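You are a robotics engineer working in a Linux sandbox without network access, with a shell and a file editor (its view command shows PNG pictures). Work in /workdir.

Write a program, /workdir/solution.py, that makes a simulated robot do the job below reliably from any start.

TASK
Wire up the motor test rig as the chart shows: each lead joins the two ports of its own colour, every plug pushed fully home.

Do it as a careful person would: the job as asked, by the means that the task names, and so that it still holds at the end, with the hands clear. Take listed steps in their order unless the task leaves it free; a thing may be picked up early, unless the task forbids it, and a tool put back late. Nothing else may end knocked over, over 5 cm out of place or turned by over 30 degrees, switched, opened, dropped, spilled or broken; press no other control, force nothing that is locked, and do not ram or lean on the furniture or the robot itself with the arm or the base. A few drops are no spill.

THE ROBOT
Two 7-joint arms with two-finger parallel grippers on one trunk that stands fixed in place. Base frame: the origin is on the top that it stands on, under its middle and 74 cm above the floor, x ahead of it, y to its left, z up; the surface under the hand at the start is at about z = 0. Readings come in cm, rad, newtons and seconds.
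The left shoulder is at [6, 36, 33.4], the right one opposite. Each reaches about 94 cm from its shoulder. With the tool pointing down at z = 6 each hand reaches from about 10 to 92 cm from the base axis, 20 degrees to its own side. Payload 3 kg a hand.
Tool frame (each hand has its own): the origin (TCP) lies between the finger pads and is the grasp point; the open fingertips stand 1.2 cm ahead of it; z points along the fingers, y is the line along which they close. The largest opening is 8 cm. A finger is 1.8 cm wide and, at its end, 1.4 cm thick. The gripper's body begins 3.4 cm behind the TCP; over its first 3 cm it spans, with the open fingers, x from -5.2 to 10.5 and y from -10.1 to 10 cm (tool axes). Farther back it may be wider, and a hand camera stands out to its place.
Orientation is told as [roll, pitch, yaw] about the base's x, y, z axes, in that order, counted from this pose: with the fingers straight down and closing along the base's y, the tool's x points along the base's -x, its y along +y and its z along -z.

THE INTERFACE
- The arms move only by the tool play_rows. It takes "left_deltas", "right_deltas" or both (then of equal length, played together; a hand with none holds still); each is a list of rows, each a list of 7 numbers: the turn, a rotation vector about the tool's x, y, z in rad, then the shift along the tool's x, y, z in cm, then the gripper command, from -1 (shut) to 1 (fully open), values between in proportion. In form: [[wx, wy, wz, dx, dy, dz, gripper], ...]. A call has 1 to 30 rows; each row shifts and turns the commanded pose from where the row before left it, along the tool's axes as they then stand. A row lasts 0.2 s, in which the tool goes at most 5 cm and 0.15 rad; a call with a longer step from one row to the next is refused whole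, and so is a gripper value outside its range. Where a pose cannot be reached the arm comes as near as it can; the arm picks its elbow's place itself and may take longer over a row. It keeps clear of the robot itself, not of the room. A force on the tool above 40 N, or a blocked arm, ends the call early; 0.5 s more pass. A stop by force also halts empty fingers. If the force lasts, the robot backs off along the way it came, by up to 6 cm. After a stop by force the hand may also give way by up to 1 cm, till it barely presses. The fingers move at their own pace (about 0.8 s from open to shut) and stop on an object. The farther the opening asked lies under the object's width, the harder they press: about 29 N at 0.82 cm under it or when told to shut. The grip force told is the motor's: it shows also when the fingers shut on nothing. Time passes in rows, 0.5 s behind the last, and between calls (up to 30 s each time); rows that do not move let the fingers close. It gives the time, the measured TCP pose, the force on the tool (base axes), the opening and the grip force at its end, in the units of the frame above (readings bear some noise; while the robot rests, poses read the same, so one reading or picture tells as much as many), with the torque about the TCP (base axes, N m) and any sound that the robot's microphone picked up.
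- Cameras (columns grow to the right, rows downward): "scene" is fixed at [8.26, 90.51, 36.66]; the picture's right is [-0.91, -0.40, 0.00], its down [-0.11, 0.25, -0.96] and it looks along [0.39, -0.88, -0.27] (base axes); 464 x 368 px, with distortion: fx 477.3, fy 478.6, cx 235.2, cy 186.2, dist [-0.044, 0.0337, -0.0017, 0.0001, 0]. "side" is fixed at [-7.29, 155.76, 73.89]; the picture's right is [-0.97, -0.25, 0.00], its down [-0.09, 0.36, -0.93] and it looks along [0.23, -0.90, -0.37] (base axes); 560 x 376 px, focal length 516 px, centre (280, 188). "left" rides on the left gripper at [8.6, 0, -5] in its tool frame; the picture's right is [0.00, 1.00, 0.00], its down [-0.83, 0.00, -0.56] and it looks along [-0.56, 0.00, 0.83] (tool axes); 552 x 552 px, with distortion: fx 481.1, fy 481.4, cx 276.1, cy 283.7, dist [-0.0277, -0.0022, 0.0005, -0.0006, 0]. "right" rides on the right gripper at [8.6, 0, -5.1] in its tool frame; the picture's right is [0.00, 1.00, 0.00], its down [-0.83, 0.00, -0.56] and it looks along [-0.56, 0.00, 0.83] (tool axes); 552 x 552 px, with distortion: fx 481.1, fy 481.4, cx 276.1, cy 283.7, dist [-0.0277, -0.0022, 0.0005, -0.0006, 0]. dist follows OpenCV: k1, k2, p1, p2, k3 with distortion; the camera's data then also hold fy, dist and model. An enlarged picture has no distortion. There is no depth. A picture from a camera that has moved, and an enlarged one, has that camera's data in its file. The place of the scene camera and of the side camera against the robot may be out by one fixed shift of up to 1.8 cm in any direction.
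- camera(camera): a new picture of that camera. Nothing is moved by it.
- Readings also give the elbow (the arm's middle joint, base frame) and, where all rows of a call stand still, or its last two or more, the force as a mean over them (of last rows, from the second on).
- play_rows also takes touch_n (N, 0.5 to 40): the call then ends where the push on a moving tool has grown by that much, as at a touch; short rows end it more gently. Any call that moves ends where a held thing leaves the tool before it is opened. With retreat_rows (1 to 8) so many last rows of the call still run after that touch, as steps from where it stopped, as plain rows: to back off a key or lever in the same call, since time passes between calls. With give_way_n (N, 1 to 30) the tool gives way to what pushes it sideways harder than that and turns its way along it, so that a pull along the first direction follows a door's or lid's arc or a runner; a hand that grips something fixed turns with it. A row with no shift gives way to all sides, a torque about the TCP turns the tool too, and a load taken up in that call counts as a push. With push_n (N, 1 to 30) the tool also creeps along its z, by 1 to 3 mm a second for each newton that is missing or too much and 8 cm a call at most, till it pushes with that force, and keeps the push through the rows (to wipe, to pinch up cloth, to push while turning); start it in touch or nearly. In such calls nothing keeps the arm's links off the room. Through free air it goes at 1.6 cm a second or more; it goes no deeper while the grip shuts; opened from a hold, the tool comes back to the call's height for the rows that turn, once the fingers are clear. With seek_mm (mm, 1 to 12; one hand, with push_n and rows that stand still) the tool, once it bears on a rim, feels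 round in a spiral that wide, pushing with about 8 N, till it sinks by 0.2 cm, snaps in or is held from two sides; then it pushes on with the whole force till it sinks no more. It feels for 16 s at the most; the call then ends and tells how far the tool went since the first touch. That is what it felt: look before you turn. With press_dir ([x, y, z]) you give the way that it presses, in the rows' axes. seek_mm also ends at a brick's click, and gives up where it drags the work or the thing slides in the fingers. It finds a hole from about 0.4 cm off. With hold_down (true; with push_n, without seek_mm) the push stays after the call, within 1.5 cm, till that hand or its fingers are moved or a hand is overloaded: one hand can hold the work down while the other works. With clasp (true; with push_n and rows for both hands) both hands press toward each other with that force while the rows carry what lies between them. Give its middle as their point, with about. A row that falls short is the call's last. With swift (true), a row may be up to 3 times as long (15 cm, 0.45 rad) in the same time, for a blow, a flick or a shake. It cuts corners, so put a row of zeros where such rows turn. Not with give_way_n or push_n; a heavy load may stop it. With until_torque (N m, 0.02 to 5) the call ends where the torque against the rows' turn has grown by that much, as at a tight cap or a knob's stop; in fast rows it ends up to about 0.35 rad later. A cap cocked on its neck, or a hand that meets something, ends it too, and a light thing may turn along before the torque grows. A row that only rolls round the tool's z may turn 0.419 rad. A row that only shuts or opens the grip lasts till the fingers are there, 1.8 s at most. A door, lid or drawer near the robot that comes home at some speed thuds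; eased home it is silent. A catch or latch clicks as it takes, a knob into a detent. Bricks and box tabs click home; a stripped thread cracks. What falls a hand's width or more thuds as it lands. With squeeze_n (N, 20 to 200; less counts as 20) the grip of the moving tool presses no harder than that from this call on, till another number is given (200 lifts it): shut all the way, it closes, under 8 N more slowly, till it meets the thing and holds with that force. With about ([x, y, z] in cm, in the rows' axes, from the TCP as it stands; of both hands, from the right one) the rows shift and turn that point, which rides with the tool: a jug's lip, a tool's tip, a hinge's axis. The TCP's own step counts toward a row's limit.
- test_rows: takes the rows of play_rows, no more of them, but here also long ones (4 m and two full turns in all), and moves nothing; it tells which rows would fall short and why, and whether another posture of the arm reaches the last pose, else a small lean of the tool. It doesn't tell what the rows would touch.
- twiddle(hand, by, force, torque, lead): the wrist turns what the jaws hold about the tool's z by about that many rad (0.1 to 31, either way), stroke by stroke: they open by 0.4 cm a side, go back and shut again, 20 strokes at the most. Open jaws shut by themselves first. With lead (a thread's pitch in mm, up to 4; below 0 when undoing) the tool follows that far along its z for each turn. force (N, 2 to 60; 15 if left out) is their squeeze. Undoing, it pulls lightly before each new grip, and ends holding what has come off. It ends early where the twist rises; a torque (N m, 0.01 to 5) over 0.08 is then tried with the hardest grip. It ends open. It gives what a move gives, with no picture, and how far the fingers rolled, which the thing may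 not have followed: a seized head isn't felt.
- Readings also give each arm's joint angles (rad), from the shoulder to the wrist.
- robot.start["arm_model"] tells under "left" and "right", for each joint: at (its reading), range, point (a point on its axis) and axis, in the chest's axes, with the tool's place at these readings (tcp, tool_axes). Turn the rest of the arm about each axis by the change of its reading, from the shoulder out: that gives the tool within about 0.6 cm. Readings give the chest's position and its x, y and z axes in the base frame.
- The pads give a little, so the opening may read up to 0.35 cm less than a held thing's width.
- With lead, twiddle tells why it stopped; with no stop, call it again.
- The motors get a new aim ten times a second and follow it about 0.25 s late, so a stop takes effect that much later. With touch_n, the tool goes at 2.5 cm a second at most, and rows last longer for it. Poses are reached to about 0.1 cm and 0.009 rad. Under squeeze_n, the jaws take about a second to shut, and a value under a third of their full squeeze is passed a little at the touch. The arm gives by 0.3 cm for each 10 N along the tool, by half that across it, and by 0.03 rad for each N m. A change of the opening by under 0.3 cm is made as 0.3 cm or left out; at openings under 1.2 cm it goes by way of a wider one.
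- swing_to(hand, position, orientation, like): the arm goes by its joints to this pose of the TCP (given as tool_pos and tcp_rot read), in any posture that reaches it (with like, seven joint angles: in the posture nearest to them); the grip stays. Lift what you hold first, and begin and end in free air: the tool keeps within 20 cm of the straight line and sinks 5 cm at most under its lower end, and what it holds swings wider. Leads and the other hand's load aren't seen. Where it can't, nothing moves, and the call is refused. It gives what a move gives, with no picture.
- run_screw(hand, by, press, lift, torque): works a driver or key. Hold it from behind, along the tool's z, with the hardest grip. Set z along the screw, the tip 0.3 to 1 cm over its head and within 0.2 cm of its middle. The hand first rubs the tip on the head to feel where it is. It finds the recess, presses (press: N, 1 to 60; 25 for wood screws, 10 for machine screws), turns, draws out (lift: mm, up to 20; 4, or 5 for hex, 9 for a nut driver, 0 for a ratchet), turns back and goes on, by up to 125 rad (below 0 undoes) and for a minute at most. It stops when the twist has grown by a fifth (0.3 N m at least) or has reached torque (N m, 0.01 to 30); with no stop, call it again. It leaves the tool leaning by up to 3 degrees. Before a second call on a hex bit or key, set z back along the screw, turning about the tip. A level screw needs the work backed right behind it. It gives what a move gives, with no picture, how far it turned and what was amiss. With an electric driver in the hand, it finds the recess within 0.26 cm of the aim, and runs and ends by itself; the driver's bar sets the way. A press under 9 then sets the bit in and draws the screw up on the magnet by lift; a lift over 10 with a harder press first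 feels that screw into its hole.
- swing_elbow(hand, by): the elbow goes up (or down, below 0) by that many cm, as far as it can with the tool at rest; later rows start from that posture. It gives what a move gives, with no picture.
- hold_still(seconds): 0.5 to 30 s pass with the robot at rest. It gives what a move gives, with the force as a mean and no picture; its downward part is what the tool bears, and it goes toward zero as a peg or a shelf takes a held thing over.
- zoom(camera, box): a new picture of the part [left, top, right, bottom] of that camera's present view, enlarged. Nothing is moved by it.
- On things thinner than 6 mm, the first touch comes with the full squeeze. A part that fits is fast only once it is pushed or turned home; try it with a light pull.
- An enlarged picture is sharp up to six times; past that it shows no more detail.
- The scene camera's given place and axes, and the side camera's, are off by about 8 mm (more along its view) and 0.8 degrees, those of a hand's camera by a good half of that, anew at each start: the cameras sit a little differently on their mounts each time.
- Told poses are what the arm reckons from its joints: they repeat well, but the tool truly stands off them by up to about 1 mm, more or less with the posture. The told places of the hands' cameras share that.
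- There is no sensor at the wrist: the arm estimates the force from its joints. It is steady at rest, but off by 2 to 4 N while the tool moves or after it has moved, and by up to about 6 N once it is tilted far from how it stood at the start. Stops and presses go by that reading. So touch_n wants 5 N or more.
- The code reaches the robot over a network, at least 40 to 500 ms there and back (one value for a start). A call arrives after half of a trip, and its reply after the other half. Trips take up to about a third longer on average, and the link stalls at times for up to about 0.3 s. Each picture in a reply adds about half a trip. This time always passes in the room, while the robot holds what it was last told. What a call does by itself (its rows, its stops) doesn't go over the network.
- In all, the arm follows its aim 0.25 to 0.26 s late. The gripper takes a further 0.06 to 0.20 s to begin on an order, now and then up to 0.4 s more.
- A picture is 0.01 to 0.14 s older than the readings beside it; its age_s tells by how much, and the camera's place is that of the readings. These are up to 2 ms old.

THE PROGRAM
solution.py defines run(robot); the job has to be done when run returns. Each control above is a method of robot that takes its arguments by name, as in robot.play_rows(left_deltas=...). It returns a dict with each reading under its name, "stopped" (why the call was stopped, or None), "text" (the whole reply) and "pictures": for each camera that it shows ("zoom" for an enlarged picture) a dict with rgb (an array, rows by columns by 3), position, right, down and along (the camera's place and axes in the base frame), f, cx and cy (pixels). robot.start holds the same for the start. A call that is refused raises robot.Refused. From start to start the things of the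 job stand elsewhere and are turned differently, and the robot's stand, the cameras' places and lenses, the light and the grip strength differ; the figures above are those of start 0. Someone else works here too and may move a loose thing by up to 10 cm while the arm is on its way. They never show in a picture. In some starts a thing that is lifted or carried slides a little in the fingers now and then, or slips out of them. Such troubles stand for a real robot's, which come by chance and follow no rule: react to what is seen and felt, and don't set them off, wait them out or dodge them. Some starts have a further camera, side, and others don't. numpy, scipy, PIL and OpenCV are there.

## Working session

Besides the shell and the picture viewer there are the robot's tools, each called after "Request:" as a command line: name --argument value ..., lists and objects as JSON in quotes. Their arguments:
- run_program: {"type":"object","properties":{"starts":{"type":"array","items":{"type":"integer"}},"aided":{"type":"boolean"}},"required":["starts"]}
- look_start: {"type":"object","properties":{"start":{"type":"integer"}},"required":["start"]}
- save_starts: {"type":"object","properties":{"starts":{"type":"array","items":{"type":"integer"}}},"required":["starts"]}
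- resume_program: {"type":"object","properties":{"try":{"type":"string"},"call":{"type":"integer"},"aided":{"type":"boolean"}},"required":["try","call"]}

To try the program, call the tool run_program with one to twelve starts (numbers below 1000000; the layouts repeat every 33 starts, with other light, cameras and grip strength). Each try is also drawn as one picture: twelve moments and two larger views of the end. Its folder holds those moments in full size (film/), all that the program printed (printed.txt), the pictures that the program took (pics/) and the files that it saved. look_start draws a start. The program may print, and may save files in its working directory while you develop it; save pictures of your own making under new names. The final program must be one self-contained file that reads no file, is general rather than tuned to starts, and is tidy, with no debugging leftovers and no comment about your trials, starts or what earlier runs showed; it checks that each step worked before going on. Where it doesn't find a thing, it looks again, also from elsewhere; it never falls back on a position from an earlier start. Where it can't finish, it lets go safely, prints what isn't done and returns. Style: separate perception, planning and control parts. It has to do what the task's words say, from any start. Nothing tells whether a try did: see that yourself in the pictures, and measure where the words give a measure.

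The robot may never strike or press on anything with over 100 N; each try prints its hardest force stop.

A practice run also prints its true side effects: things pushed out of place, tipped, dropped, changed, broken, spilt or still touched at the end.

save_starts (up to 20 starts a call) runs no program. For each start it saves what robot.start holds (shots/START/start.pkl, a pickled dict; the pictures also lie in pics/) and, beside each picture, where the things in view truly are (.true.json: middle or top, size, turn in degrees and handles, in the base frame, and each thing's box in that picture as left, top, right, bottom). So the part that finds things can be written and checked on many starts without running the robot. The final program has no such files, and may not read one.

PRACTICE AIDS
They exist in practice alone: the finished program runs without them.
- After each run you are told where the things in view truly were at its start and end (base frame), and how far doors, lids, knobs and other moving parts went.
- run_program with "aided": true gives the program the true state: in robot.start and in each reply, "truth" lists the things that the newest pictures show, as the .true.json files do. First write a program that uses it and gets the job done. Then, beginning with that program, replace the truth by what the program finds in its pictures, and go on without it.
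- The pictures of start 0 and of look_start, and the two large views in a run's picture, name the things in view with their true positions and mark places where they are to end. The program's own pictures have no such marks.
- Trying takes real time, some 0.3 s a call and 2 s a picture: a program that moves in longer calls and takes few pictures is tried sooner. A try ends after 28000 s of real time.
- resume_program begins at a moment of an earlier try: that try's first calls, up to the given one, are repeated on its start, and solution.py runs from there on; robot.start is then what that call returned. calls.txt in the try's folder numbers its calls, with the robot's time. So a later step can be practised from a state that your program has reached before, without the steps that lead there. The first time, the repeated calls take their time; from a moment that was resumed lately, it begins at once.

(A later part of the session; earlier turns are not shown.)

Request:
run_program --starts '[197,199,202,205,208,211,214,217,220,223,226]'

```text
start 197: the program ran to its end; ended at 1673 s after 918 calls; force stops 0; side effects: none; picture: runs/103_start197/film.png
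truly, at the start (base frame, cm): red lead middle [42.2, 28.4, 0.3]; red plug middle [40.3, 20.7, 0.6], turned -175.0 degrees; red plug middle [44.7, 20.9, 0.6], turned -175.0 degrees; black lead middle [36.1, 34.7, 0.3]; black plug middle [33.8, 27.0, 0.6], turned -179.0 degrees; black plug middle [38.2, 27.0, 0.6], turned -178.0 degrees; blue lead middle [44.4, -25.9, 0.3]; blue plug middle [46.0, -18.1, 0.6], turned -174.0 degrees; yellow lead middle [32.2, -23.0, 0.3]; yellow plug middle [32.7, -15.1, 0.6], turned 162.0 degrees; orange lead middle [23.0, -28.0, 0.3]; orange plug middle [23.4, -20.0, 0.6], turned -165.0 degrees; white lead middle [28.4, 28.5, 0.3]; white plug middle [24.5, 21.7, 0.6], turned -142.0 degrees; white plug middle [28.8, 20.7, 0.6], turned -177.0 degrees; wiring chart middle [58.2, 7.3, 13.3], turned -87.0 degrees
truly, at the end (base frame, cm): red lead middle [34.9, 11.9, 8.8]; red plug middle [29.2, 13.1, 4.0], turned -71.0 degrees; red plug middle [36.2, 6.9, 3.7], turned 62.0 degrees; black lead middle [35.5, 12.1, 6.6]; black plug middle [29.2, 15.5, 4.0], turned -76.0 degrees; black plug middle [39.8, 6.9, 3.7], turned 81.0 degrees; blue lead middle [43.7, -1.1, 7.3]; blue plug middle [40.5, -5.6, 3.7], turned -46.0 degrees; blue plug middle [40.5, 0.3, 3.7], turned 135.0 degrees; yellow lead middle [40.5, -3.0, 9.2]; yellow plug middle [37.7, 0.3, 3.7], turned -136.0 degrees; yellow plug middle [37.7, -5.6, 3.7], turned 76.0 degrees; orange lead middle [38.1, -1.6, 8.9]; orange plug middle [34.9, 0.3, 3.7], turned -46.0 degrees; orange plug middle [34.9, -5.6, 3.7], turned 45.0 degrees; white lead middle [31.6, 3.2, 5.3]
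white lead: a plug is out of its port again
All leads are wired.

start 199: the program ran to its end; ended at 1463 s after 809 calls; force stops 0; side effects: none; picture: runs/103_start199/film.png
truly, at the start (base frame, cm): red lead middle [42.9, 31.4, 0.3]; red plug middle [40.0, 24.0, 0.6], turned 177.0 degrees; red plug middle [44.4, 23.6, 0.6], turned 177.0 degrees; black lead middle [33.9, 35.1, 0.3]; black plug middle [31.3, 27.6, 0.6], turned 178.0 degrees; black plug middle [35.7, 27.4, 0.6], turned 179.0 degrees; blue lead middle [46.0, -26.4, 0.3]; blue plug middle [40.6, -20.5, 0.6], turned -151.0 degrees; blue plug middle [44.6, -18.6, 0.6], turned -152.0 degrees; yellow lead middle [34.2, -24.7, 0.3]; yellow plug middle [31.9, -17.0, 0.6], turned -178.0 degrees; yellow plug middle [36.3, -17.0, 0.6], turned -178.0 degrees; orange lead middle [13.0, -16.0, 0.3]; orange plug middle [14.7, -8.3, 0.6], turned 153.0 degrees; orange plug middle [18.6, -10.4, 0.6], turned 153.0 degrees; white lead middle [10.3, 18.0, 0.3]
truly, at the end (base frame, cm): red lead middle [35.6, 9.0, 7.9]; red plug middle [29.2, 13.1, 4.0], turned -91.0 degrees; red plug middle [36.2, 6.9, 3.7], turned 71.0 degrees; black lead middle [36.5, 12.6, 6.6]; black plug middle [39.8, 6.9, 3.7], turned 61.0 degrees; black plug middle [29.2, 15.5, 4.0], turned 133.0 degrees; blue lead middle [43.9, -2.1, 9.3]; blue plug middle [40.5, -5.6, 3.7], turned -90.0 degrees; blue plug middle [40.5, 0.3, 3.7], turned 135.0 degrees; yellow lead middle [38.9, 0.3, 5.7]; yellow plug middle [37.7, -5.6, 3.7], turned -45.0 degrees; yellow plug middle [37.7, 0.3, 3.7], turned 90.0 degrees; orange lead middle [37.4, -3.4, 9.6]; orange plug middle [34.9, 0.3, 3.7], turned -179.0 degrees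; orange plug middle [34.9, -5.6, 3.7], turned 76.0 degrees; white lead middle [30.3, 0.8, 9.2]
red lead: the plug does not look home
All leads are wired.

start 202: the program ran to its end; ended at 1551 s after 912 calls; force stops 0; side effects: none; picture: runs/103_start202/film.png
truly, at the start (base frame, cm): red lead middle [39.4, 29.4, 0.3]; red plug middle [40.5, 21.6, 0.6], turned -153.0 degrees; red plug middle [44.6, 23.4, 0.6], turned -153.0 degrees; black lead middle [31.4, 32.9, 0.3]; black plug middle [29.5, 25.1, 0.6], turned -176.0 degrees; black plug middle [33.9, 25.3, 0.6], turned -175.0 degrees; blue lead middle [55.3, -20.6, 0.3]; blue plug middle [50.1, -14.4, 0.6], turned -154.0 degrees; blue plug middle [54.1, -12.6, 0.6], turned -154.0 degrees; yellow lead middle [39.1, -27.3, 0.3]; yellow plug middle [33.7, -21.5, 0.6], turned -152.0 degrees; yellow plug middle [37.6, -19.5, 0.6], turned -152.0 degrees; orange lead middle [22.4, -19.0, 0.3]; orange plug middle [18.3, -12.2, 0.6], turned -163.0 degrees; orange plug middle [22.6, -11.1, 0.6], turned -163.0 degrees; white lead middle [18.7, 20.8, 0.3]
truly, at the end (base frame, cm): red lead middle [35.5, 11.8, 7.6]; red plug middle [29.2, 13.1, 4.0], turned -74.0 degrees; red plug middle [36.2, 6.9, 3.7], turned 47.0 degrees; black lead middle [35.4, 13.5, 7.5]; black plug middle [29.2, 15.5, 4.0], turned 150.0 degrees; black plug middle [39.8, 6.9, 3.7], turned 121.0 degrees; blue lead middle [43.6, -1.6, 9.4]; blue plug middle [40.5, -5.6, 3.7], turned -120.0 degrees; blue plug middle [40.5, 0.3, 3.7], turned 136.0 degrees; yellow lead middle [40.6, -1.2, 8.6]; yellow plug middle [37.7, -5.6, 3.7], turned 0.0 degrees; yellow plug middle [37.7, 0.3, 3.7], turned 152.0 degrees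; orange lead middle [37.1, -0.4, 8.7]; orange plug middle [34.9, -5.6, 3.7], turned 0.0 degrees; orange plug middle [34.9, 0.3, 3.7], turned -179.0 degrees; white lead middle [29.7, 0.9, 7.0]
black lead: the plug does not look home
black lead: the plug does not look home
All leads are wired.

start 205: the program ran to its end; ended at 1758 s after 900 calls; force stops 0; side effects: none; picture: runs/103_start205/film.png
truly, at the start (base frame, cm): red lead middle [50.6, 29.6, 0.3]; red plug middle [47.3, 22.4, 0.6], turned 174.0 degrees; red plug middle [51.7, 21.8, 0.6], turned 174.0 degrees; black lead middle [37.5, 31.8, 0.3]; black plug middle [34.3, 24.5, 0.6], turned 173.0 degrees; black plug middle [38.6, 23.9, 0.6], turned 174.0 degrees; blue lead middle [45.0, -23.1, 0.3]; blue plug middle [40.0, -16.8, 0.6], turned -155.0 degrees; blue plug middle [44.1, -15.1, 0.6], turned -156.0 degrees; yellow lead middle [33.3, -23.1, 0.3]; yellow plug middle [30.1, -15.8, 0.6], turned -170.0 degrees; yellow plug middle [34.4, -15.2, 0.6], turned -170.0 degrees; orange lead middle [18.4, -15.7, 0.3]; orange plug middle [19.2, -7.8, 0.6], turned 160.0 degrees; orange plug middle [23.3, -9.4, 0.6], turned 160.0 degrees; white lead middle [19.6, 20.2, 0.3]
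truly, at the end (base frame, cm): red lead middle [34.4, 11.5, 6.8]; red plug middle [29.2, 13.1, 4.0], turned -89.0 degrees; red plug middle [36.2, 6.9, 3.7], turned 136.0 degrees; black lead middle [33.2, 9.7, 8.4]; black plug middle [39.8, 6.9, 3.7], turned 61.0 degrees; black plug middle [29.2, 15.5, 4.0], turned 3.0 degrees; blue lead middle [43.8, -1.3, 8.6]; blue plug middle [40.5, -5.6, 3.7], turned -89.0 degrees; blue plug middle [40.5, 0.3, 3.7], turned 136.0 degrees; yellow lead middle [40.5, -1.3, 9.0]; yellow plug middle [37.7, -5.6, 3.7], turned -2.0 degrees; yellow plug middle [37.7, 0.3, 3.7], turned -179.0 degrees; orange lead middle [36.5, -4.8, 9.5]; orange plug middle [34.9, -5.6, 3.7], turned 44.0 degrees; orange plug middle [34.9, 0.3, 3.7], turned 177.0 degrees; white lead middle [29.1, 4.1, 9.8]
black lead: the left hand did not get there (stopped in row 5 (left hand): the held thing left the tool; the commanded pose is now the measured one)
black lead: the plug does not look home
All leads are wired.

start 208: the program ran to its end; ended at 1908 s after 1038 calls; force stops 0; side effects: none; picture: runs/103_start208/film.png
truly, at the start (base frame, cm): red lead middle [38.2, 34.6, 0.3]; red plug middle [40.5, 27.0, 0.6], turned -144.0 degrees; red plug middle [44.2, 29.4, 0.6], turned -145.0 degrees; black lead middle [19.1, 22.2, 0.3]; black plug middle [19.7, 14.2, 0.6], turned -158.0 degrees; black plug middle [23.8, 15.7, 0.6], turned -158.0 degrees; blue lead middle [42.5, -26.6, 0.3]; blue plug middle [45.1, -19.0, 0.6], turned 179.0 degrees; yellow lead middle [34.0, -24.4, 0.3]; yellow plug middle [30.5, -17.3, 0.6], turned -168.0 degrees; yellow plug middle [34.8, -16.5, 0.6], turned -168.0 degrees; orange lead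 middle [13.9, -19.7, 0.3]; orange plug middle [14.5, -11.8, 0.6], turned 162.0 degrees; orange plug middle [18.6, -13.3, 0.6], turned 162.0 degrees; white lead middle [35.2, 27.8, 0.3]; white plug middle [34.7, 20.1, 0.6], turned -151.0 degrees
truly, at the end (base frame, cm): red lead middle [31.0, 8.3, 8.0]; red plug middle [29.2, 13.1, 4.0], turned 165.0 degrees; red plug middle [36.2, 6.9, 3.7], turned -57.0 degrees; black lead middle [34.9, 12.5, 10.1]; black plug middle [29.2, 15.5, 4.0], turned 147.0 degrees; black plug middle [39.8, 6.9, 3.7], turned 149.0 degrees; blue lead middle [44.1, -1.6, 8.0]; blue plug middle [40.5, -5.6, 3.7], turned -119.0 degrees; blue plug middle [40.5, 0.3, 3.7], turned 137.0 degrees; yellow lead middle [40.5, -1.4, 9.0]; yellow plug middle [37.7, -5.6, 3.7], turned 1.0 degrees; yellow plug middle [37.7, 0.3, 3.7], turned -180.0 degrees; orange lead middle [37.7, -2.2, 8.5]; orange plug middle [34.9, 0.3, 3.7], turned -149.0 degrees; orange plug middle [34.9, -5.6, 3.7], turned -180.0 degrees; white lead middle [30.8, 0.3, 8.3]
blue lead: the grasp missed
blue lead: something is in the fingers' way
blue lead: no plug can be taken where it lies
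black lead: the plug does not look home
black lead: the right arm was stopped (stopped (left hand): the arm was blocked; the commanded pose is now the measured one)
the right arm was stopped (stopped (left hand): the arm was blocked (arm near the other arm); the commanded pose is now the measured one)
the right arm was stopped (stopped (left hand): the arm was blocked (arm near the other arm); the commanded pose is now the measured one)
All leads are wired.

start 211: the program ran to its end; ended at 1523 s after 821 calls; force stops 0; side effects: none; picture: runs/103_start211/film.png
truly, at the start (base frame, cm): red lead middle [43.9, 34.7, 0.3]; red plug middle [39.3, 28.2, 0.6], turned 163.0 degrees; red plug middle [43.4, 26.8, 0.6], turned 162.0 degrees; black lead middle [34.6, 28.2, 0.3]; black plug middle [32.5, 20.5, 0.6], turned -178.0 degrees; black plug middle [36.9, 20.6, 0.6], turned -177.0 degrees; blue lead middle [42.8, -29.5, 0.3]; blue plug middle [40.3, -22.0, 0.6], turned -176.0 degrees; blue plug middle [44.8, -21.8, 0.6], turned 95.0 degrees; yellow lead middle [43.6, -23.2, 0.3]; yellow plug middle [41.1, -15.7, 0.6], turned -176.0 degrees; yellow plug middle [45.5, -15.5, 0.6], turned -176.0 degrees; orange lead middle [25.0, -26.3, 0.3]; orange plug middle [21.2, -19.3, 0.6], turned -166.0 degrees; orange plug middle [25.5, -18.4, 0.6], turned -166.0 degrees; white lead middle [11.1, 18.6, 0.3]
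truly, at the end (base frame, cm): red lead middle [33.7, 11.1, 6.7]; red plug middle [29.2, 13.1, 4.1], turned -92.0 degrees; red plug middle [36.2, 6.9, 3.7], turned 139.0 degrees; black lead middle [35.3, 12.0, 7.7]; black plug middle [39.8, 6.9, 3.7], turned 61.0 degrees; black plug middle [29.2, 15.5, 4.0], turned 1.0 degrees; blue lead middle [43.7, -1.3, 7.4]; blue plug middle [40.5, -5.6, 3.7], turned -45.0 degrees; blue plug middle [40.5, 0.3, 3.7], turned 135.0 degrees; yellow lead middle [40.9, -2.0, 8.3]; yellow plug middle [37.7, 0.3, 3.7], turned -90.0 degrees; yellow plug middle [37.7, -5.6, 3.7], turned -180.0 degrees; orange lead middle [37.7, -1.3, 8.2]; orange plug middle [34.9, 0.3, 3.7], turned -121.0 degrees; orange plug middle [34.9, -5.6, 3.7], turned -164.0 degrees; white lead middle [27.9, 3.3, 5.5]
All leads are wired.

start 214: the program ran to its end; ended at 1400 s after 853 calls; force stops 0; side effects: none; picture: runs/103_start214/film.png
truly, at the start (base frame, cm): red lead middle [50.6, 32.8, 0.3]; red plug middle [45.6, 26.7, 0.6], turned 159.0 degrees; red plug middle [49.6, 24.9, 0.6], turned 159.0 degrees; black lead middle [29.9, 31.4, 0.3]; black plug middle [32.3, 23.8, 0.6], turned -145.0 degrees; black plug middle [35.9, 26.2, 0.6], turned -145.0 degrees; blue lead middle [40.5, -22.9, 0.3]; blue plug middle [44.4, -15.9, 0.6], turned 169.0 degrees; yellow lead middle [31.6, -25.1, 0.3]; yellow plug middle [30.7, -17.2, 0.6], turned 172.0 degrees; orange lead middle [17.4, -17.0, 0.3]; orange plug middle [12.3, -11.0, 0.6], turned -154.0 degrees; orange plug middle [16.3, -9.1, 0.6], turned -154.0 degrees; white lead middle [20.7, 31.0, 0.3]; white plug middle [15.7, 25.0, 0.6], turned -153.0 degrees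; white plug middle [19.8, 23.2, 0.6], turned 173.0 degrees
truly, at the end (base frame, cm): red lead middle [35.1, 12.1, 8.6]; red plug middle [29.2, 13.1, 4.0], turned -90.0 degrees; red plug middle [36.2, 6.9, 3.7], turned 136.0 degrees; black lead middle [36.5, 9.9, 5.8]; black plug middle [39.8, 6.9, 3.7], turned -120.0 degrees; black plug middle [29.2, 15.5, 4.0], turned 75.0 degrees; blue lead middle [42.5, -2.6, 8.0]; blue plug middle [40.5, -5.6, 3.7], turned -60.0 degrees; blue plug middle [40.5, 0.3, 3.7], turned 0.0 degrees; yellow lead middle [38.8, 0.3, 5.7]; yellow plug middle [37.7, -5.6, 3.7], turned -90.0 degrees; yellow plug middle [37.7, 0.3, 3.7], turned 111.0 degrees; orange lead middle [38.2, -2.8, 8.9]; orange plug middle [34.9, 0.3, 3.7], turned 179.0 degrees; orange plug middle [34.9, -5.6, 3.7], turned 92.0 degrees; white lead middle [27.4, 1.8, 6.7]
blue lead: no plug can be taken where it lies
All leads are wired.

start 217: the program ran to its end; ended at 1543 s after 909 calls; force stops 0; side effects: none; picture: runs/103_start217/film.png
truly, at the start (base frame, cm): red lead middle [42.0, 35.2, 0.3]; red plug middle [40.8, 27.4, 0.6], turned -170.0 degrees; red plug middle [45.2, 28.0, 0.6], turned -170.0 degrees; black lead middle [33.3, 35.2, 0.4]; black plug middle [30.6, 27.7, 0.6], turned 163.0 degrees; black plug middle [34.6, 27.4, 0.6], turned 175.0 degrees; blue lead middle [40.9, -23.9, 0.3]; blue plug middle [39.9, -16.0, 0.6], turned 174.0 degrees; blue plug middle [44.2, -16.6, 0.6], turned 173.0 degrees; yellow lead middle [28.0, -26.1, 0.3]; yellow plug middle [30.7, -18.6, 0.6], turned 146.0 degrees; yellow plug middle [34.3, -21.1, 0.6], turned 146.0 degrees; orange lead middle [20.7, -23.2, 0.3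]; orange plug middle [23.4, -15.7, 0.6], turned 179.0 degrees; white lead middle [27.6, 34.2, 0.3]; white plug middle [21.9, 28.8, 0.6], turned -39.0 degrees
truly, at the end (base frame, cm): red lead middle [33.8, 10.1, 5.4]; red plug middle [29.2, 13.1, 4.0], turned -90.0 degrees; red plug middle [36.2, 6.9, 3.7], turned 61.0 degrees; black lead middle [36.7, 11.2, 5.3]; black plug middle [29.2, 15.5, 4.0], turned -149.0 degrees; black plug middle [39.8, 6.9, 3.7], turned 1.0 degrees; blue lead middle [43.7, -2.3, 8.9]; blue plug middle [40.5, -5.6, 3.7], turned -31.0 degrees; blue plug middle [40.5, 0.3, 3.7], turned 137.0 degrees; yellow lead middle [40.7, -2.8, 8.9]; yellow plug middle [37.7, 0.3, 3.7], turned -136.0 degrees; yellow plug middle [37.7, -5.6, 3.7], turned 90.0 degrees; orange lead middle [38.0, -1.5, 9.0]; orange plug middle [34.9, 0.3, 3.7], turned -47.0 degrees; orange plug middle [34.9, -5.6, 3.7], turned 89.0 degrees; white lead middle [29.3, 5.4, 7.5]
black lead: the plug sits badly in the fingers
All leads are wired.

start 220: the program ran to its end; ended at 1899 s after 988 calls; force stops 0; side effects: none; picture: runs/103_start220/film.png
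truly, at the start (base frame, cm): red lead middle [42.9, 30.6, 0.3]; red plug middle [42.3, 22.6, 0.6], turned -166.0 degrees; red plug middle [46.6, 23.5, 0.6], turned -166.0 degrees; black lead middle [33.0, 30.2, 0.3]; black plug middle [31.2, 22.4, 0.6], turned -175.0 degrees; black plug middle [35.6, 22.6, 0.6], turned -174.0 degrees; blue lead middle [42.3, -28.4, 0.3]; blue plug middle [39.4, -20.9, 0.6], turned -173.0 degrees; blue plug middle [43.8, -20.6, 0.6], turned -174.0 degrees; yellow lead middle [32.1, -27.9, 0.3]; yellow plug middle [30.0, -20.3, 0.6], turned -178.0 degrees; yellow plug middle [34.4, -20.3, 0.6], turned -179.0 degrees; orange lead middle [19.1, -25.5, 0.3]; orange plug middle [17.8, -17.6, 0.6], turned 175.0 degrees; orange plug middle [22.2, -18.1, 0.6], turned 175.0 degrees; white lead middle [26.3, 33.3, 0.3]
truly, at the end (base frame, cm): red lead middle [34.2, 8.8, 9.4]; red plug middle [29.2, 13.1, 4.0], turned -108.0 degrees; red plug middle [36.2, 6.9, 3.7], turned 60.0 degrees; black lead middle [33.2, 9.3, 8.6]; black plug middle [39.8, 6.9, 3.7], turned 150.0 degrees; black plug middle [29.2, 15.5, 4.0], turned 14.0 degrees; blue lead middle [42.8, -4.2, 6.4]; blue plug middle [40.5, -5.6, 3.7], turned -1.0 degrees; blue plug middle [40.5, 0.3, 3.7], turned 75.0 degrees; yellow lead middle [38.9, -2.6, 10.4]; yellow plug middle [37.7, -5.6, 3.7], turned 45.0 degrees; yellow plug middle [37.7, 0.3, 3.7], turned 150.0 degrees; orange lead middle [35.7, -1.2, 9.5]; orange plug middle [34.9, -5.6, 3.7], turned 1.0 degrees; orange plug middle [34.9, 0.3, 3.7], turned -169.0 degrees; white lead middle [30.9, 1.3, 6.1]
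blue lead: the left hand did not get there (stopped in row 5 (left hand): the held thing left the tool; the commanded pose is now the measured one)
blue lead: something is in the fingers' way
blue lead: the grasp missed
blue lead: no plug can be taken where it lies
black lead: the plug does not look home
All leads are wired.

start 223: the program ran to its end; ended at 1495 s after 902 calls; force stops 0; side effects: none; picture: runs/103_start223/film.png
truly, at the start (base frame, cm): red lead middle [41.6, 27.8, 0.3]; red plug middle [40.6, 20.0, 0.6], turned -169.0 degrees; red plug middle [45.0, 20.6, 0.6], turned -169.0 degrees; black lead middle [34.3, 28.4, 0.3]; black plug middle [31.2, 21.1, 0.6], turned 174.0 degrees; black plug middle [35.6, 20.6, 0.6], turned 175.0 degrees; blue lead middle [44.3, -34.4, 0.3]; blue plug middle [39.5, -28.0, 0.6], turned -157.0 degrees; blue plug middle [43.7, -26.4, 0.6], turned -158.0 degrees; yellow lead middle [33.1, -30.1, 0.3]; yellow plug middle [30.2, -22.7, 0.6], turned -173.0 degrees; yellow plug middle [34.6, -22.2, 0.6], turned -173.0 degrees; orange lead middle [20.2, -23.2, 0.3]; orange plug middle [19.9, -15.2, 0.6], turned 168.0 degrees; orange plug middle [24.2, -16.2, 0.6], turned 168.0 degrees; white lead middle [15.9, 19.5, 0.3]
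truly, at the end (base frame, cm): red lead middle [31.0, 3.3, 8.4]; red plug middle [29.2, 8.1, 4.0], turned -163.0 degrees; red plug middle [36.2, 1.9, 3.7], turned -45.0 degrees; black lead middle [36.2, 7.8, 8.1]; black plug middle [39.8, 1.9, 3.7], turned -29.0 degrees; black plug middle [29.2, 10.5, 4.0], turned 75.0 degrees; blue lead middle [43.2, -6.2, 9.7]; blue plug middle [40.5, -10.6, 3.7], turned -91.0 degrees; blue plug middle [40.5, -4.7, 3.7], turned 136.0 degrees; yellow lead middle [37.9, -5.7, 6.0]; yellow plug middle [37.7, -10.6, 3.7], turned 2.0 degrees; yellow plug middle [37.7, -4.7, 3.7], turned 105.0 degrees; orange lead middle [34.2, -7.6, 5.7]; orange plug middle [34.9, -10.6, 3.7], turned 44.0 degrees; orange plug middle [34.9, -4.7, 3.7], turned 106.0 degrees; white lead middle [29.9, 1.5, 7.6]
red lead: the plug is not where it was seen
red lead: there is no way to the lead
All leads are wired.

start 226: the program ran to its end; ended at 1875 s after 1128 calls; force stops 2, the hardest at 40 N; side effects: none; picture: runs/103_start226/film.png
truly, at the start (base frame, cm): red lead middle [40.9, 32.2, 0.3]; red plug middle [39.1, 24.5, 0.6], turned -175.0 degrees; red plug middle [43.5, 24.7, 0.6], turned -175.0 degrees; black lead middle [33.2, 32.0, 0.3]; black plug middle [31.2, 24.2, 0.6], turned -177.0 degrees; black plug middle [35.6, 24.4, 0.6], turned -176.0 degrees; blue lead middle [41.8, -22.9, 0.3]; blue plug middle [46.7, -16.6, 0.6], turned 159.0 degrees; yellow lead middle [33.3, -28.2, 0.3]; yellow plug middle [33.5, -20.3, 0.6], turned 164.0 degrees; orange lead middle [20.0, -16.6, 0.3]; orange plug middle [16.9, -9.2, 0.6], turned -172.0 degrees; orange plug middle [21.3, -8.7, 0.6], turned -172.0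 degrees; white lead middle [21.7, 34.1, 0.3]; white plug middle [18.5, 27.1, 0.6], turned -137.0 degrees; white plug middle [22.9, 26.4, 0.6], turned -172.0 degrees
truly, at the end (base frame, cm): red lead middle [34.5, 10.9, 9.5]; red plug middle [36.2, 6.9, 3.8], turned -70.0 degrees; red plug middle [29.2, 13.1, 4.0], turned -75.0 degrees; black lead middle [33.2, 11.0, 9.1]; black plug middle [39.8, 6.9, 3.7], turned 15.0 degrees; black plug middle [29.2, 15.5, 4.0], turned 135.0 degrees; blue lead middle [43.1, -2.3, 7.6]; blue plug middle [40.5, 0.3, 3.7], turned -179.0 degrees; blue plug middle [40.5, -5.6, 3.8], turned 95.0 degrees; yellow lead middle [39.1, -4.5, 8.8]; yellow plug middle [37.7, 0.3, 3.7], turned -137.0 degrees; yellow plug middle [37.7, -5.6, 3.7], turned 75.0 degrees; orange lead middle [35.7, -0.3, 5.5]; orange plug middle [34.9, -5.6, 3.7], turned -2.0 degrees; orange plug middle [34.9, 0.3, 3.7], turned 91.0 degrees; white lead middle [31.4, 0.2, 7.9]
blue lead: something is in the fingers' way
blue lead: something is in the fingers' way
blue lead: no plug can be taken where it lies
orange lead: the right hand did not get there (stopped in row 6 (right hand): the held thing left the tool; the commanded pose is now the measured one)
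red lead: no plug can be taken where it lies
red lead: the left hand did not get there (stopped in row 5 (left hand): the held thing left the tool; the commanded pose is now the measured one)
All leads are wired.
```

```bash
cd /workdir; cat dev/zu.py; cat dev/zm.py; python3 dev/zu.py '103*' 8,9 2 8 2>&1 | tail -3; timeout 200 python3 dev/zm.py '103*' 8,9 2>&1 | cut -c1-200 | tail -30
```

```text
# zu.py GLOB ports n [cols] : the last n port zooms of each run, found by where they aim
exec(open('/workdir/dev/env.py').read())
import os
def rig_of(k):
    off={5:(0,-5,0),25:(0,-5,0),6:(-10,0,0),20:(-5,0,0)}.get(k%33,(0,0,0)); return shifted(CAL[0]['left'][1],off)
def zooms(d):
    k=int(d.split('start')[-1]); ports=apply(rig_of(k),PORT_PLACES)+1.5*UP; out=[]
    for p in sorted(glob.glob(d+'/pics/*_zoom.json'),key=lambda p:int(os.path.basename(p).split('_')[0])):
        c=json.load(open(p)); h=252; ray=unit(np.array(c['along'])+(h-c['cx'])/c['f']*np.array(c['right'])+(h-c['cy'])/c['f']*np.array(c['down']))
        g=length(np.cross(ports-c['position'],ray)); i=g.argmin()
        if g[i]<1.2 and abs(length(ports[i]-c['position'])*504/c['f']-6)<1.5: out.append((i,p[:-5]+'.png',length(ports[i]-c['position'])))
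    return out
if __name__=='__main__':
    ims=[]; n=int(sys.argv[3])
    for d in sorted(glob.glob('/workdir/runs/'+sys.argv[1])):
        Z=zooms(d)
        for p in map(int,sys.argv[2].split(',')):
            for _,f,far in [z for z in Z if z[0]==p][-n:]:
                im=np.clip(cv2.resize(cv2.imread(f)[:,:,::-1],(300,300),interpolation=cv2.INTER_AREA)*(1.8 if p in(6,11) else 1.15),0,255).astype(np.uint8)
                cv2.putText(im,f'{d[-3:]} p{p} {os.path.basename(f).split("_")[0]}',(3,16),0,.55,(255,0,255),1); ims.append(im)
    cols=int(sys.argv[4]) if len(sys.argv)>4 else 6
    save(ims,cols,scale=min(1.2,4.8/cols))
# zm.py GLOB [ports] : joint re-measurement of the last check's views in unaided runs
__name__='x'; exec(open('/workdir/dev/zu.py').read())
for d in sorted(glob.glob('/workdir/runs/'+sys.argv[1])):
    Z=zooms(d); rig=rig_of(int(d.split('start')[-1])); out=[]
    num=lambda f:int(os.path.basename(f).split('_')[0]); end=max(num(z[1]) for z in Z)
    N=sorted(num(z[1]) for z in Z); first=N[-1]
    for n in N[::-1]:
        if first-n>12: break
        first=n
    for p in map(int,sys.argv[2].split(',')) if len(sys.argv)>2 else range(12):
        w=PortWatch(p,PlugShape(PORTS[p][0]))
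        for _,f,far in [z for z in Z if z[0]==p and num(z[1])>=first and z[2]>20][-6:]:
            v=View(loadpic(f)); place=apply(rig,PORT_PLACES[p]); off=np.nan_to_num(locate_discs(v,place[None],.6,.45)[0]-place); w.take_in(v,shifted(rig,off))
        out.append(f'{p}:{w.rise():.2f}/{len(w.views)}' if w.views else f'{p}:-')
    print(d[-3:],' '.join(out))
197 8:-0.06/2 9:-0.01/5
199 8:-0.02/2 9:-0.00/2
202 8:0.01/6 9:-0.02/3
205 8:-0.01/5 9:-0.06/4
208 8:0.00/2 9:0.01/4
211 8:0.00/2 9:-0.02/2
214 8:0.01/2 9:0.06/2
217 8:0.01/6 9:-0.04/2
220 8:0.01/6 9:-0.02/2
223 8:-0.00/3 9:-0.03/3
226 8:-0.01/4 9:-0.07/6
```

View /workdir/dev/a.png

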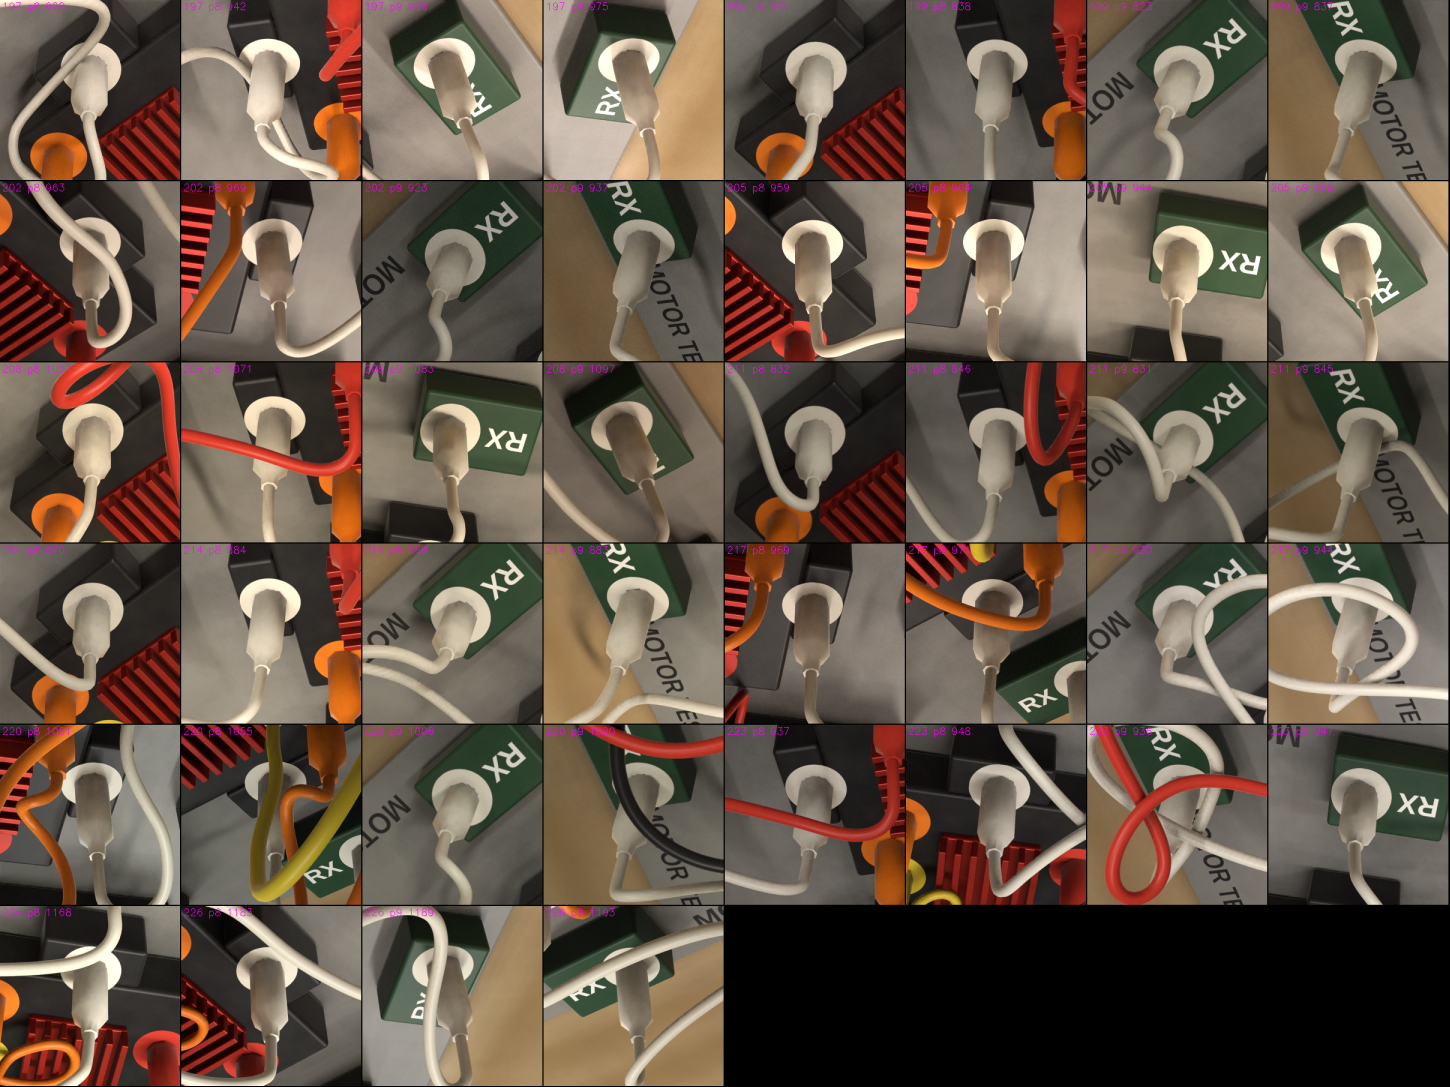

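View /workdir/runs/103_start208/film.png

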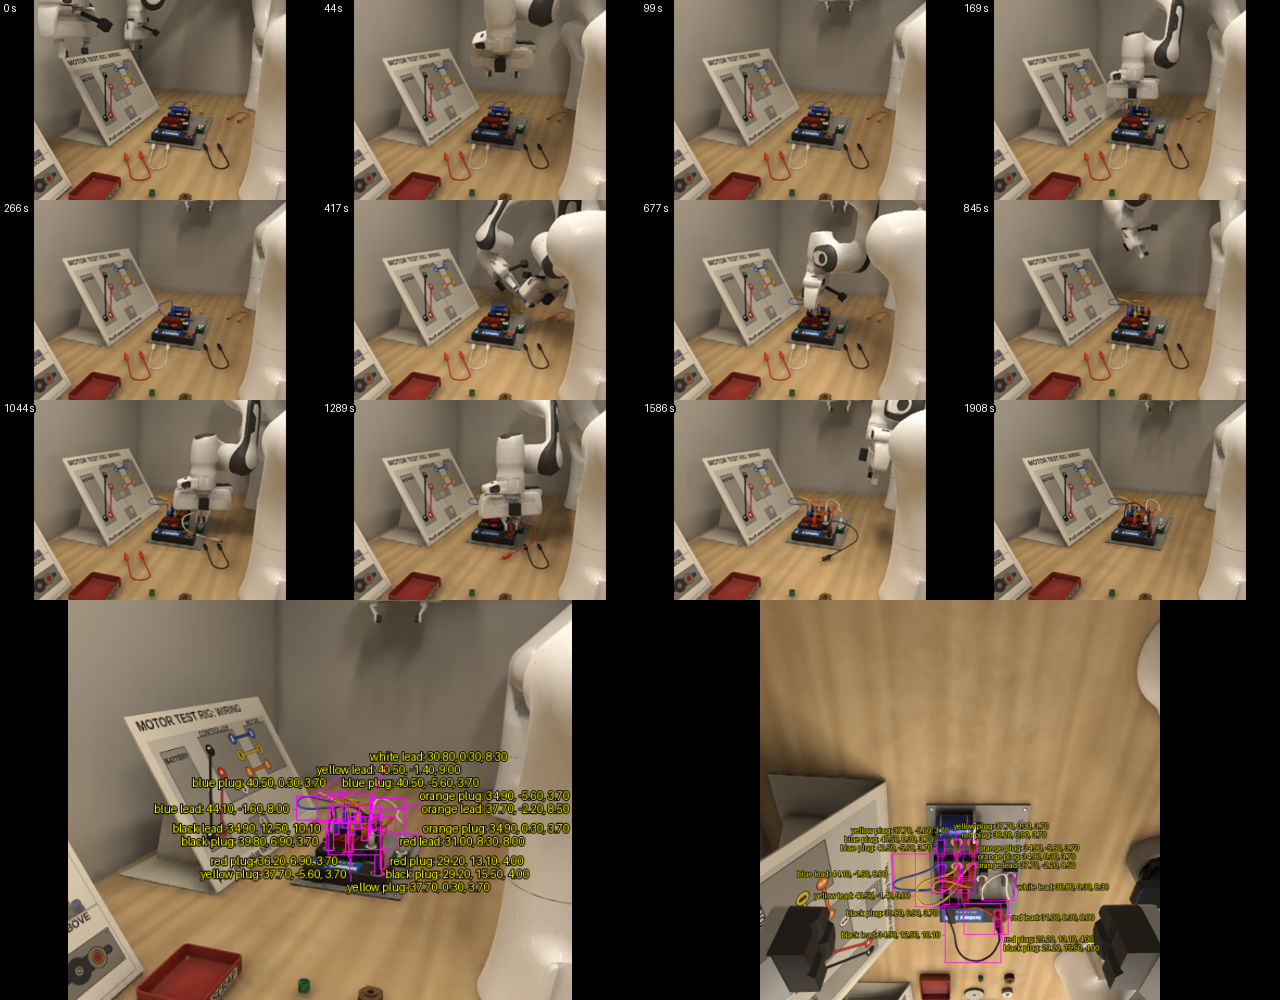

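```bash
cd /workdir; cat runs/103_start208/printed.txt | cut -c1-200; wc -l runs/103_start208/calls.txt; ls runs/103_start208 | head; ls runs/103_start208/pics | tail -5; sed -n 1,140p src/h1_hands.py
```

```text
blue lead: the grasp missed
blue lead: something is in the fingers' way
blue lead: no plug can be taken where it lies
black lead: the plug does not look home
black lead: the right arm was stopped (stopped (left hand): the arm was blocked; the commanded pose is now the measured one)
the right arm was stopped (stopped (left hand): the arm was blocked (arm near the other arm); the commanded pose is now the measured one)
the right arm was stopped (stopped (left hand): the arm was blocked (arm near the other arm); the commanded pose is now the measured one)
All leads are wired.
1034 runs/103_start208/calls.txt
calls.txt
film
film.png
pics
printed.txt
solution.py
993_left.png
994_zoom.json
994_zoom.png
998_zoom.json
998_zoom.png
# =============================================================================
# Control: the hands and their cameras
# =============================================================================

class Hands:
    """The robot's calls, with its latest readings and the hands' commanded openings."""

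    def __init__(self, robot):
        self.robot = robot
        self.reading = robot.start
        self.opening = {hand: 8.0 for hand in HANDS}
        self.pops = 0           # how often a plug was heard to come out

    def ask(self, tool, **arguments):
        try:
            return getattr(self.robot, tool)(**arguments)
        except self.robot.Refused as refusal:
            raise Refusal(f"{tool} was refused ({refusal})") from refusal

    def call(self, tool, **arguments):
        self.reading = self.ask(tool, **arguments)
        self.pops += self.heard("pop")

    def pose(self, hand):
        roll, pitch, yaw = self.reading[hand + "_tcp_rot"]
        return tool_pose(self.reading[hand + "_tool_pos"], yaw, pitch, roll)

    def joints(self, hand):
        return np.array(self.reading[hand + "_joint angles"])

    def width(self, hand):
        return self.reading[hand + "_grip_width"]

    def force(self, hand):
        return np.array(self.reading[hand + "_ft_force"])

    def state(self):
        return {hand: (self.joints(hand), self.width(hand)) for hand in HANDS}

    def heard(self, sound):
        return any(line.startswith("heard") and sound in line for line in self.reading["text"].splitlines())

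    def play(self, hand, poses, **options):
        """Lead the tool through the poses; tells why it was stopped, if it was."""
        steps = inverse(np.concatenate([self.pose(hand)[None], poses[:-1]])) @ poses
        rows = np.column_stack([Rotation.from_matrix(steps[:, :3, :3]).as_rotvec(), steps[:, :3, 3],
                                np.full(len(steps), self.opening[hand] / 4 - 1)])
        rows[:, :6] = rows[:, :6].round(6)
        for first in range(0, len(rows), 30):
            self.call("play_rows", **{hand + "_deltas": rows[first:first + 30].tolist()}, **options)
            if self.reading["stopped"]:
                break
        return self.reading["stopped"]

    def slide(self, hand, goal, step=2.5):
        self.trace(hand, [goal], step)

    def trace(self, hand, corners, step, exact=True):
        """Go straight from corner to corner; if exact, the last has to be reached."""
        stopped = self.play(hand, chained([self.pose(hand), *corners], step))
        if exact and not stopped and not self.is_at(hand, corners[-1]):     # an arm that began bent ends beside it
            stopped = self.play(hand, straight(self.pose(hand), corners[-1], step))
        if stopped or exact and not self.is_at(hand, corners[-1]):
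            raise Trouble(f"the {hand} hand did not get there ({stopped or 'out of reach'})")

    def is_at(self, hand, pose):
        return length((self.pose(hand) - pose)[:3, 3]) < 0.6 and angle_between(self.pose(hand), pose) < 0.06

    def shift(self, hand, by, step=1.0):
        """Move the tool by so much, as far as it goes."""
        self.play(hand, straight(self.pose(hand), shifted(self.pose(hand), by), step))

    def back(self, hand, distance):
        self.shift(hand, -distance * self.pose(hand)[:3, 2])

    def stand(self, hand, rows=1, **options):
        return self.play(hand, np.array([self.pose(hand)] * rows), **options)

    def fingers(self, hand, opening):
        if opening != self.opening[hand] or abs(opening - self.width(hand)) > 0.3:
            self.opening[hand] = opening
            self.stand(hand)

    def press(self, hand, force, rows=2, **options):
        """Push straight down till the force is reached; tells whether a plug snapped in."""
        self.stand(hand, rows, push_n=force, press_dir=(-self.pose(hand)[2, :3]).tolist(), **options)
        return self.heard("snap")

    def ease_in(self, hand, force):
        """Press, and give way sideways so that the plug does not bind."""
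        return self.press(hand, force, 8, give_way_n=2)

    def relax(self, hand):
        """Take most of a push off, so that the bent arm does not spring forward when the fingers open."""
        self.ease_in(hand, 5)

    def is_caught(self, hand):
        """Whether what the hand holds resists small moves to both sides."""
        across, forces = self.pose(hand)[:3, 1], []
        for by in (0.3, -0.6, 0.3):
            self.shift(hand, by * across, 0.15)
            forces.append(self.force(hand) @ across)
        return forces[1] - forces[0] > 9

    def touch(self, hand, goal, force, step):
        """Go slowly toward the goal till the hand meets something; tells whether it did."""
        return self.play(hand, straight(self.pose(hand), goal, step), touch_n=force)

    def rock(self, hand, force, spins, pivot):
        """Keep pushing while the tool makes small turns about a point in its frame; tells whether a plug snapped in."""
        rows = [[*spin, 0, 0, 0, self.opening[hand] / 4 - 1] for spin in np.vstack([spins, np.zeros((3, 3))]).tolist()]
        self.call("play_rows", **{hand + "_deltas": rows}, push_n=force, about=pivot.tolist())
        return self.heard("snap")

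    def swing(self, hand, arm, joints):
        """Go to the posture by the joints; where the robot declines that, lead the tool along the same way.
        Tells whether the arm came to about that posture."""
        pose = arm.poses(joints[None])[0]
        try:
            self.call("swing_to", hand=hand, position=pose[:3, 3].tolist(), like=joints.tolist(),
                      orientation=Rotation.from_matrix(pose[:3, :3] @ TOOL_DOWN).as_euler("xyz").tolist())
        except Refusal:
            self.lead(hand, arm, joint_line(self.joints(hand), joints))
        if self.reading["stopped"]:
            raise Trouble(f"the {hand} arm was stopped ({self.reading['stopped']})")
        return self.is_at(hand, pose) and np.abs(self.joints(hand) - joints).max() < 0.3

    def lead(self, hand, arm, way):
        """Lead the tool along a way of postures, a short stretch at a time, as long as the elbow keeps to it."""
        for stretch in np.array_split(way[1:], len(way) // 5):
            stopped = self.play(hand, chained([self.pose(hand), *arm.poses(stretch)], 3))
            elbow, wanted = arm.frames(np.array([self.joints(hand), stretch[-1]]))[1][:, 3]
            if stopped or length(elbow - wanted) > 7:
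                break

    def picture(self, hand):
        return self.ask("camera", camera=hand)["pictures"][hand]

    def enlarged(self, hand, box):
        return self.ask("zoom", camera=hand, box=[int(round(v)) for v in box])["pictures"]["zoom"]
```

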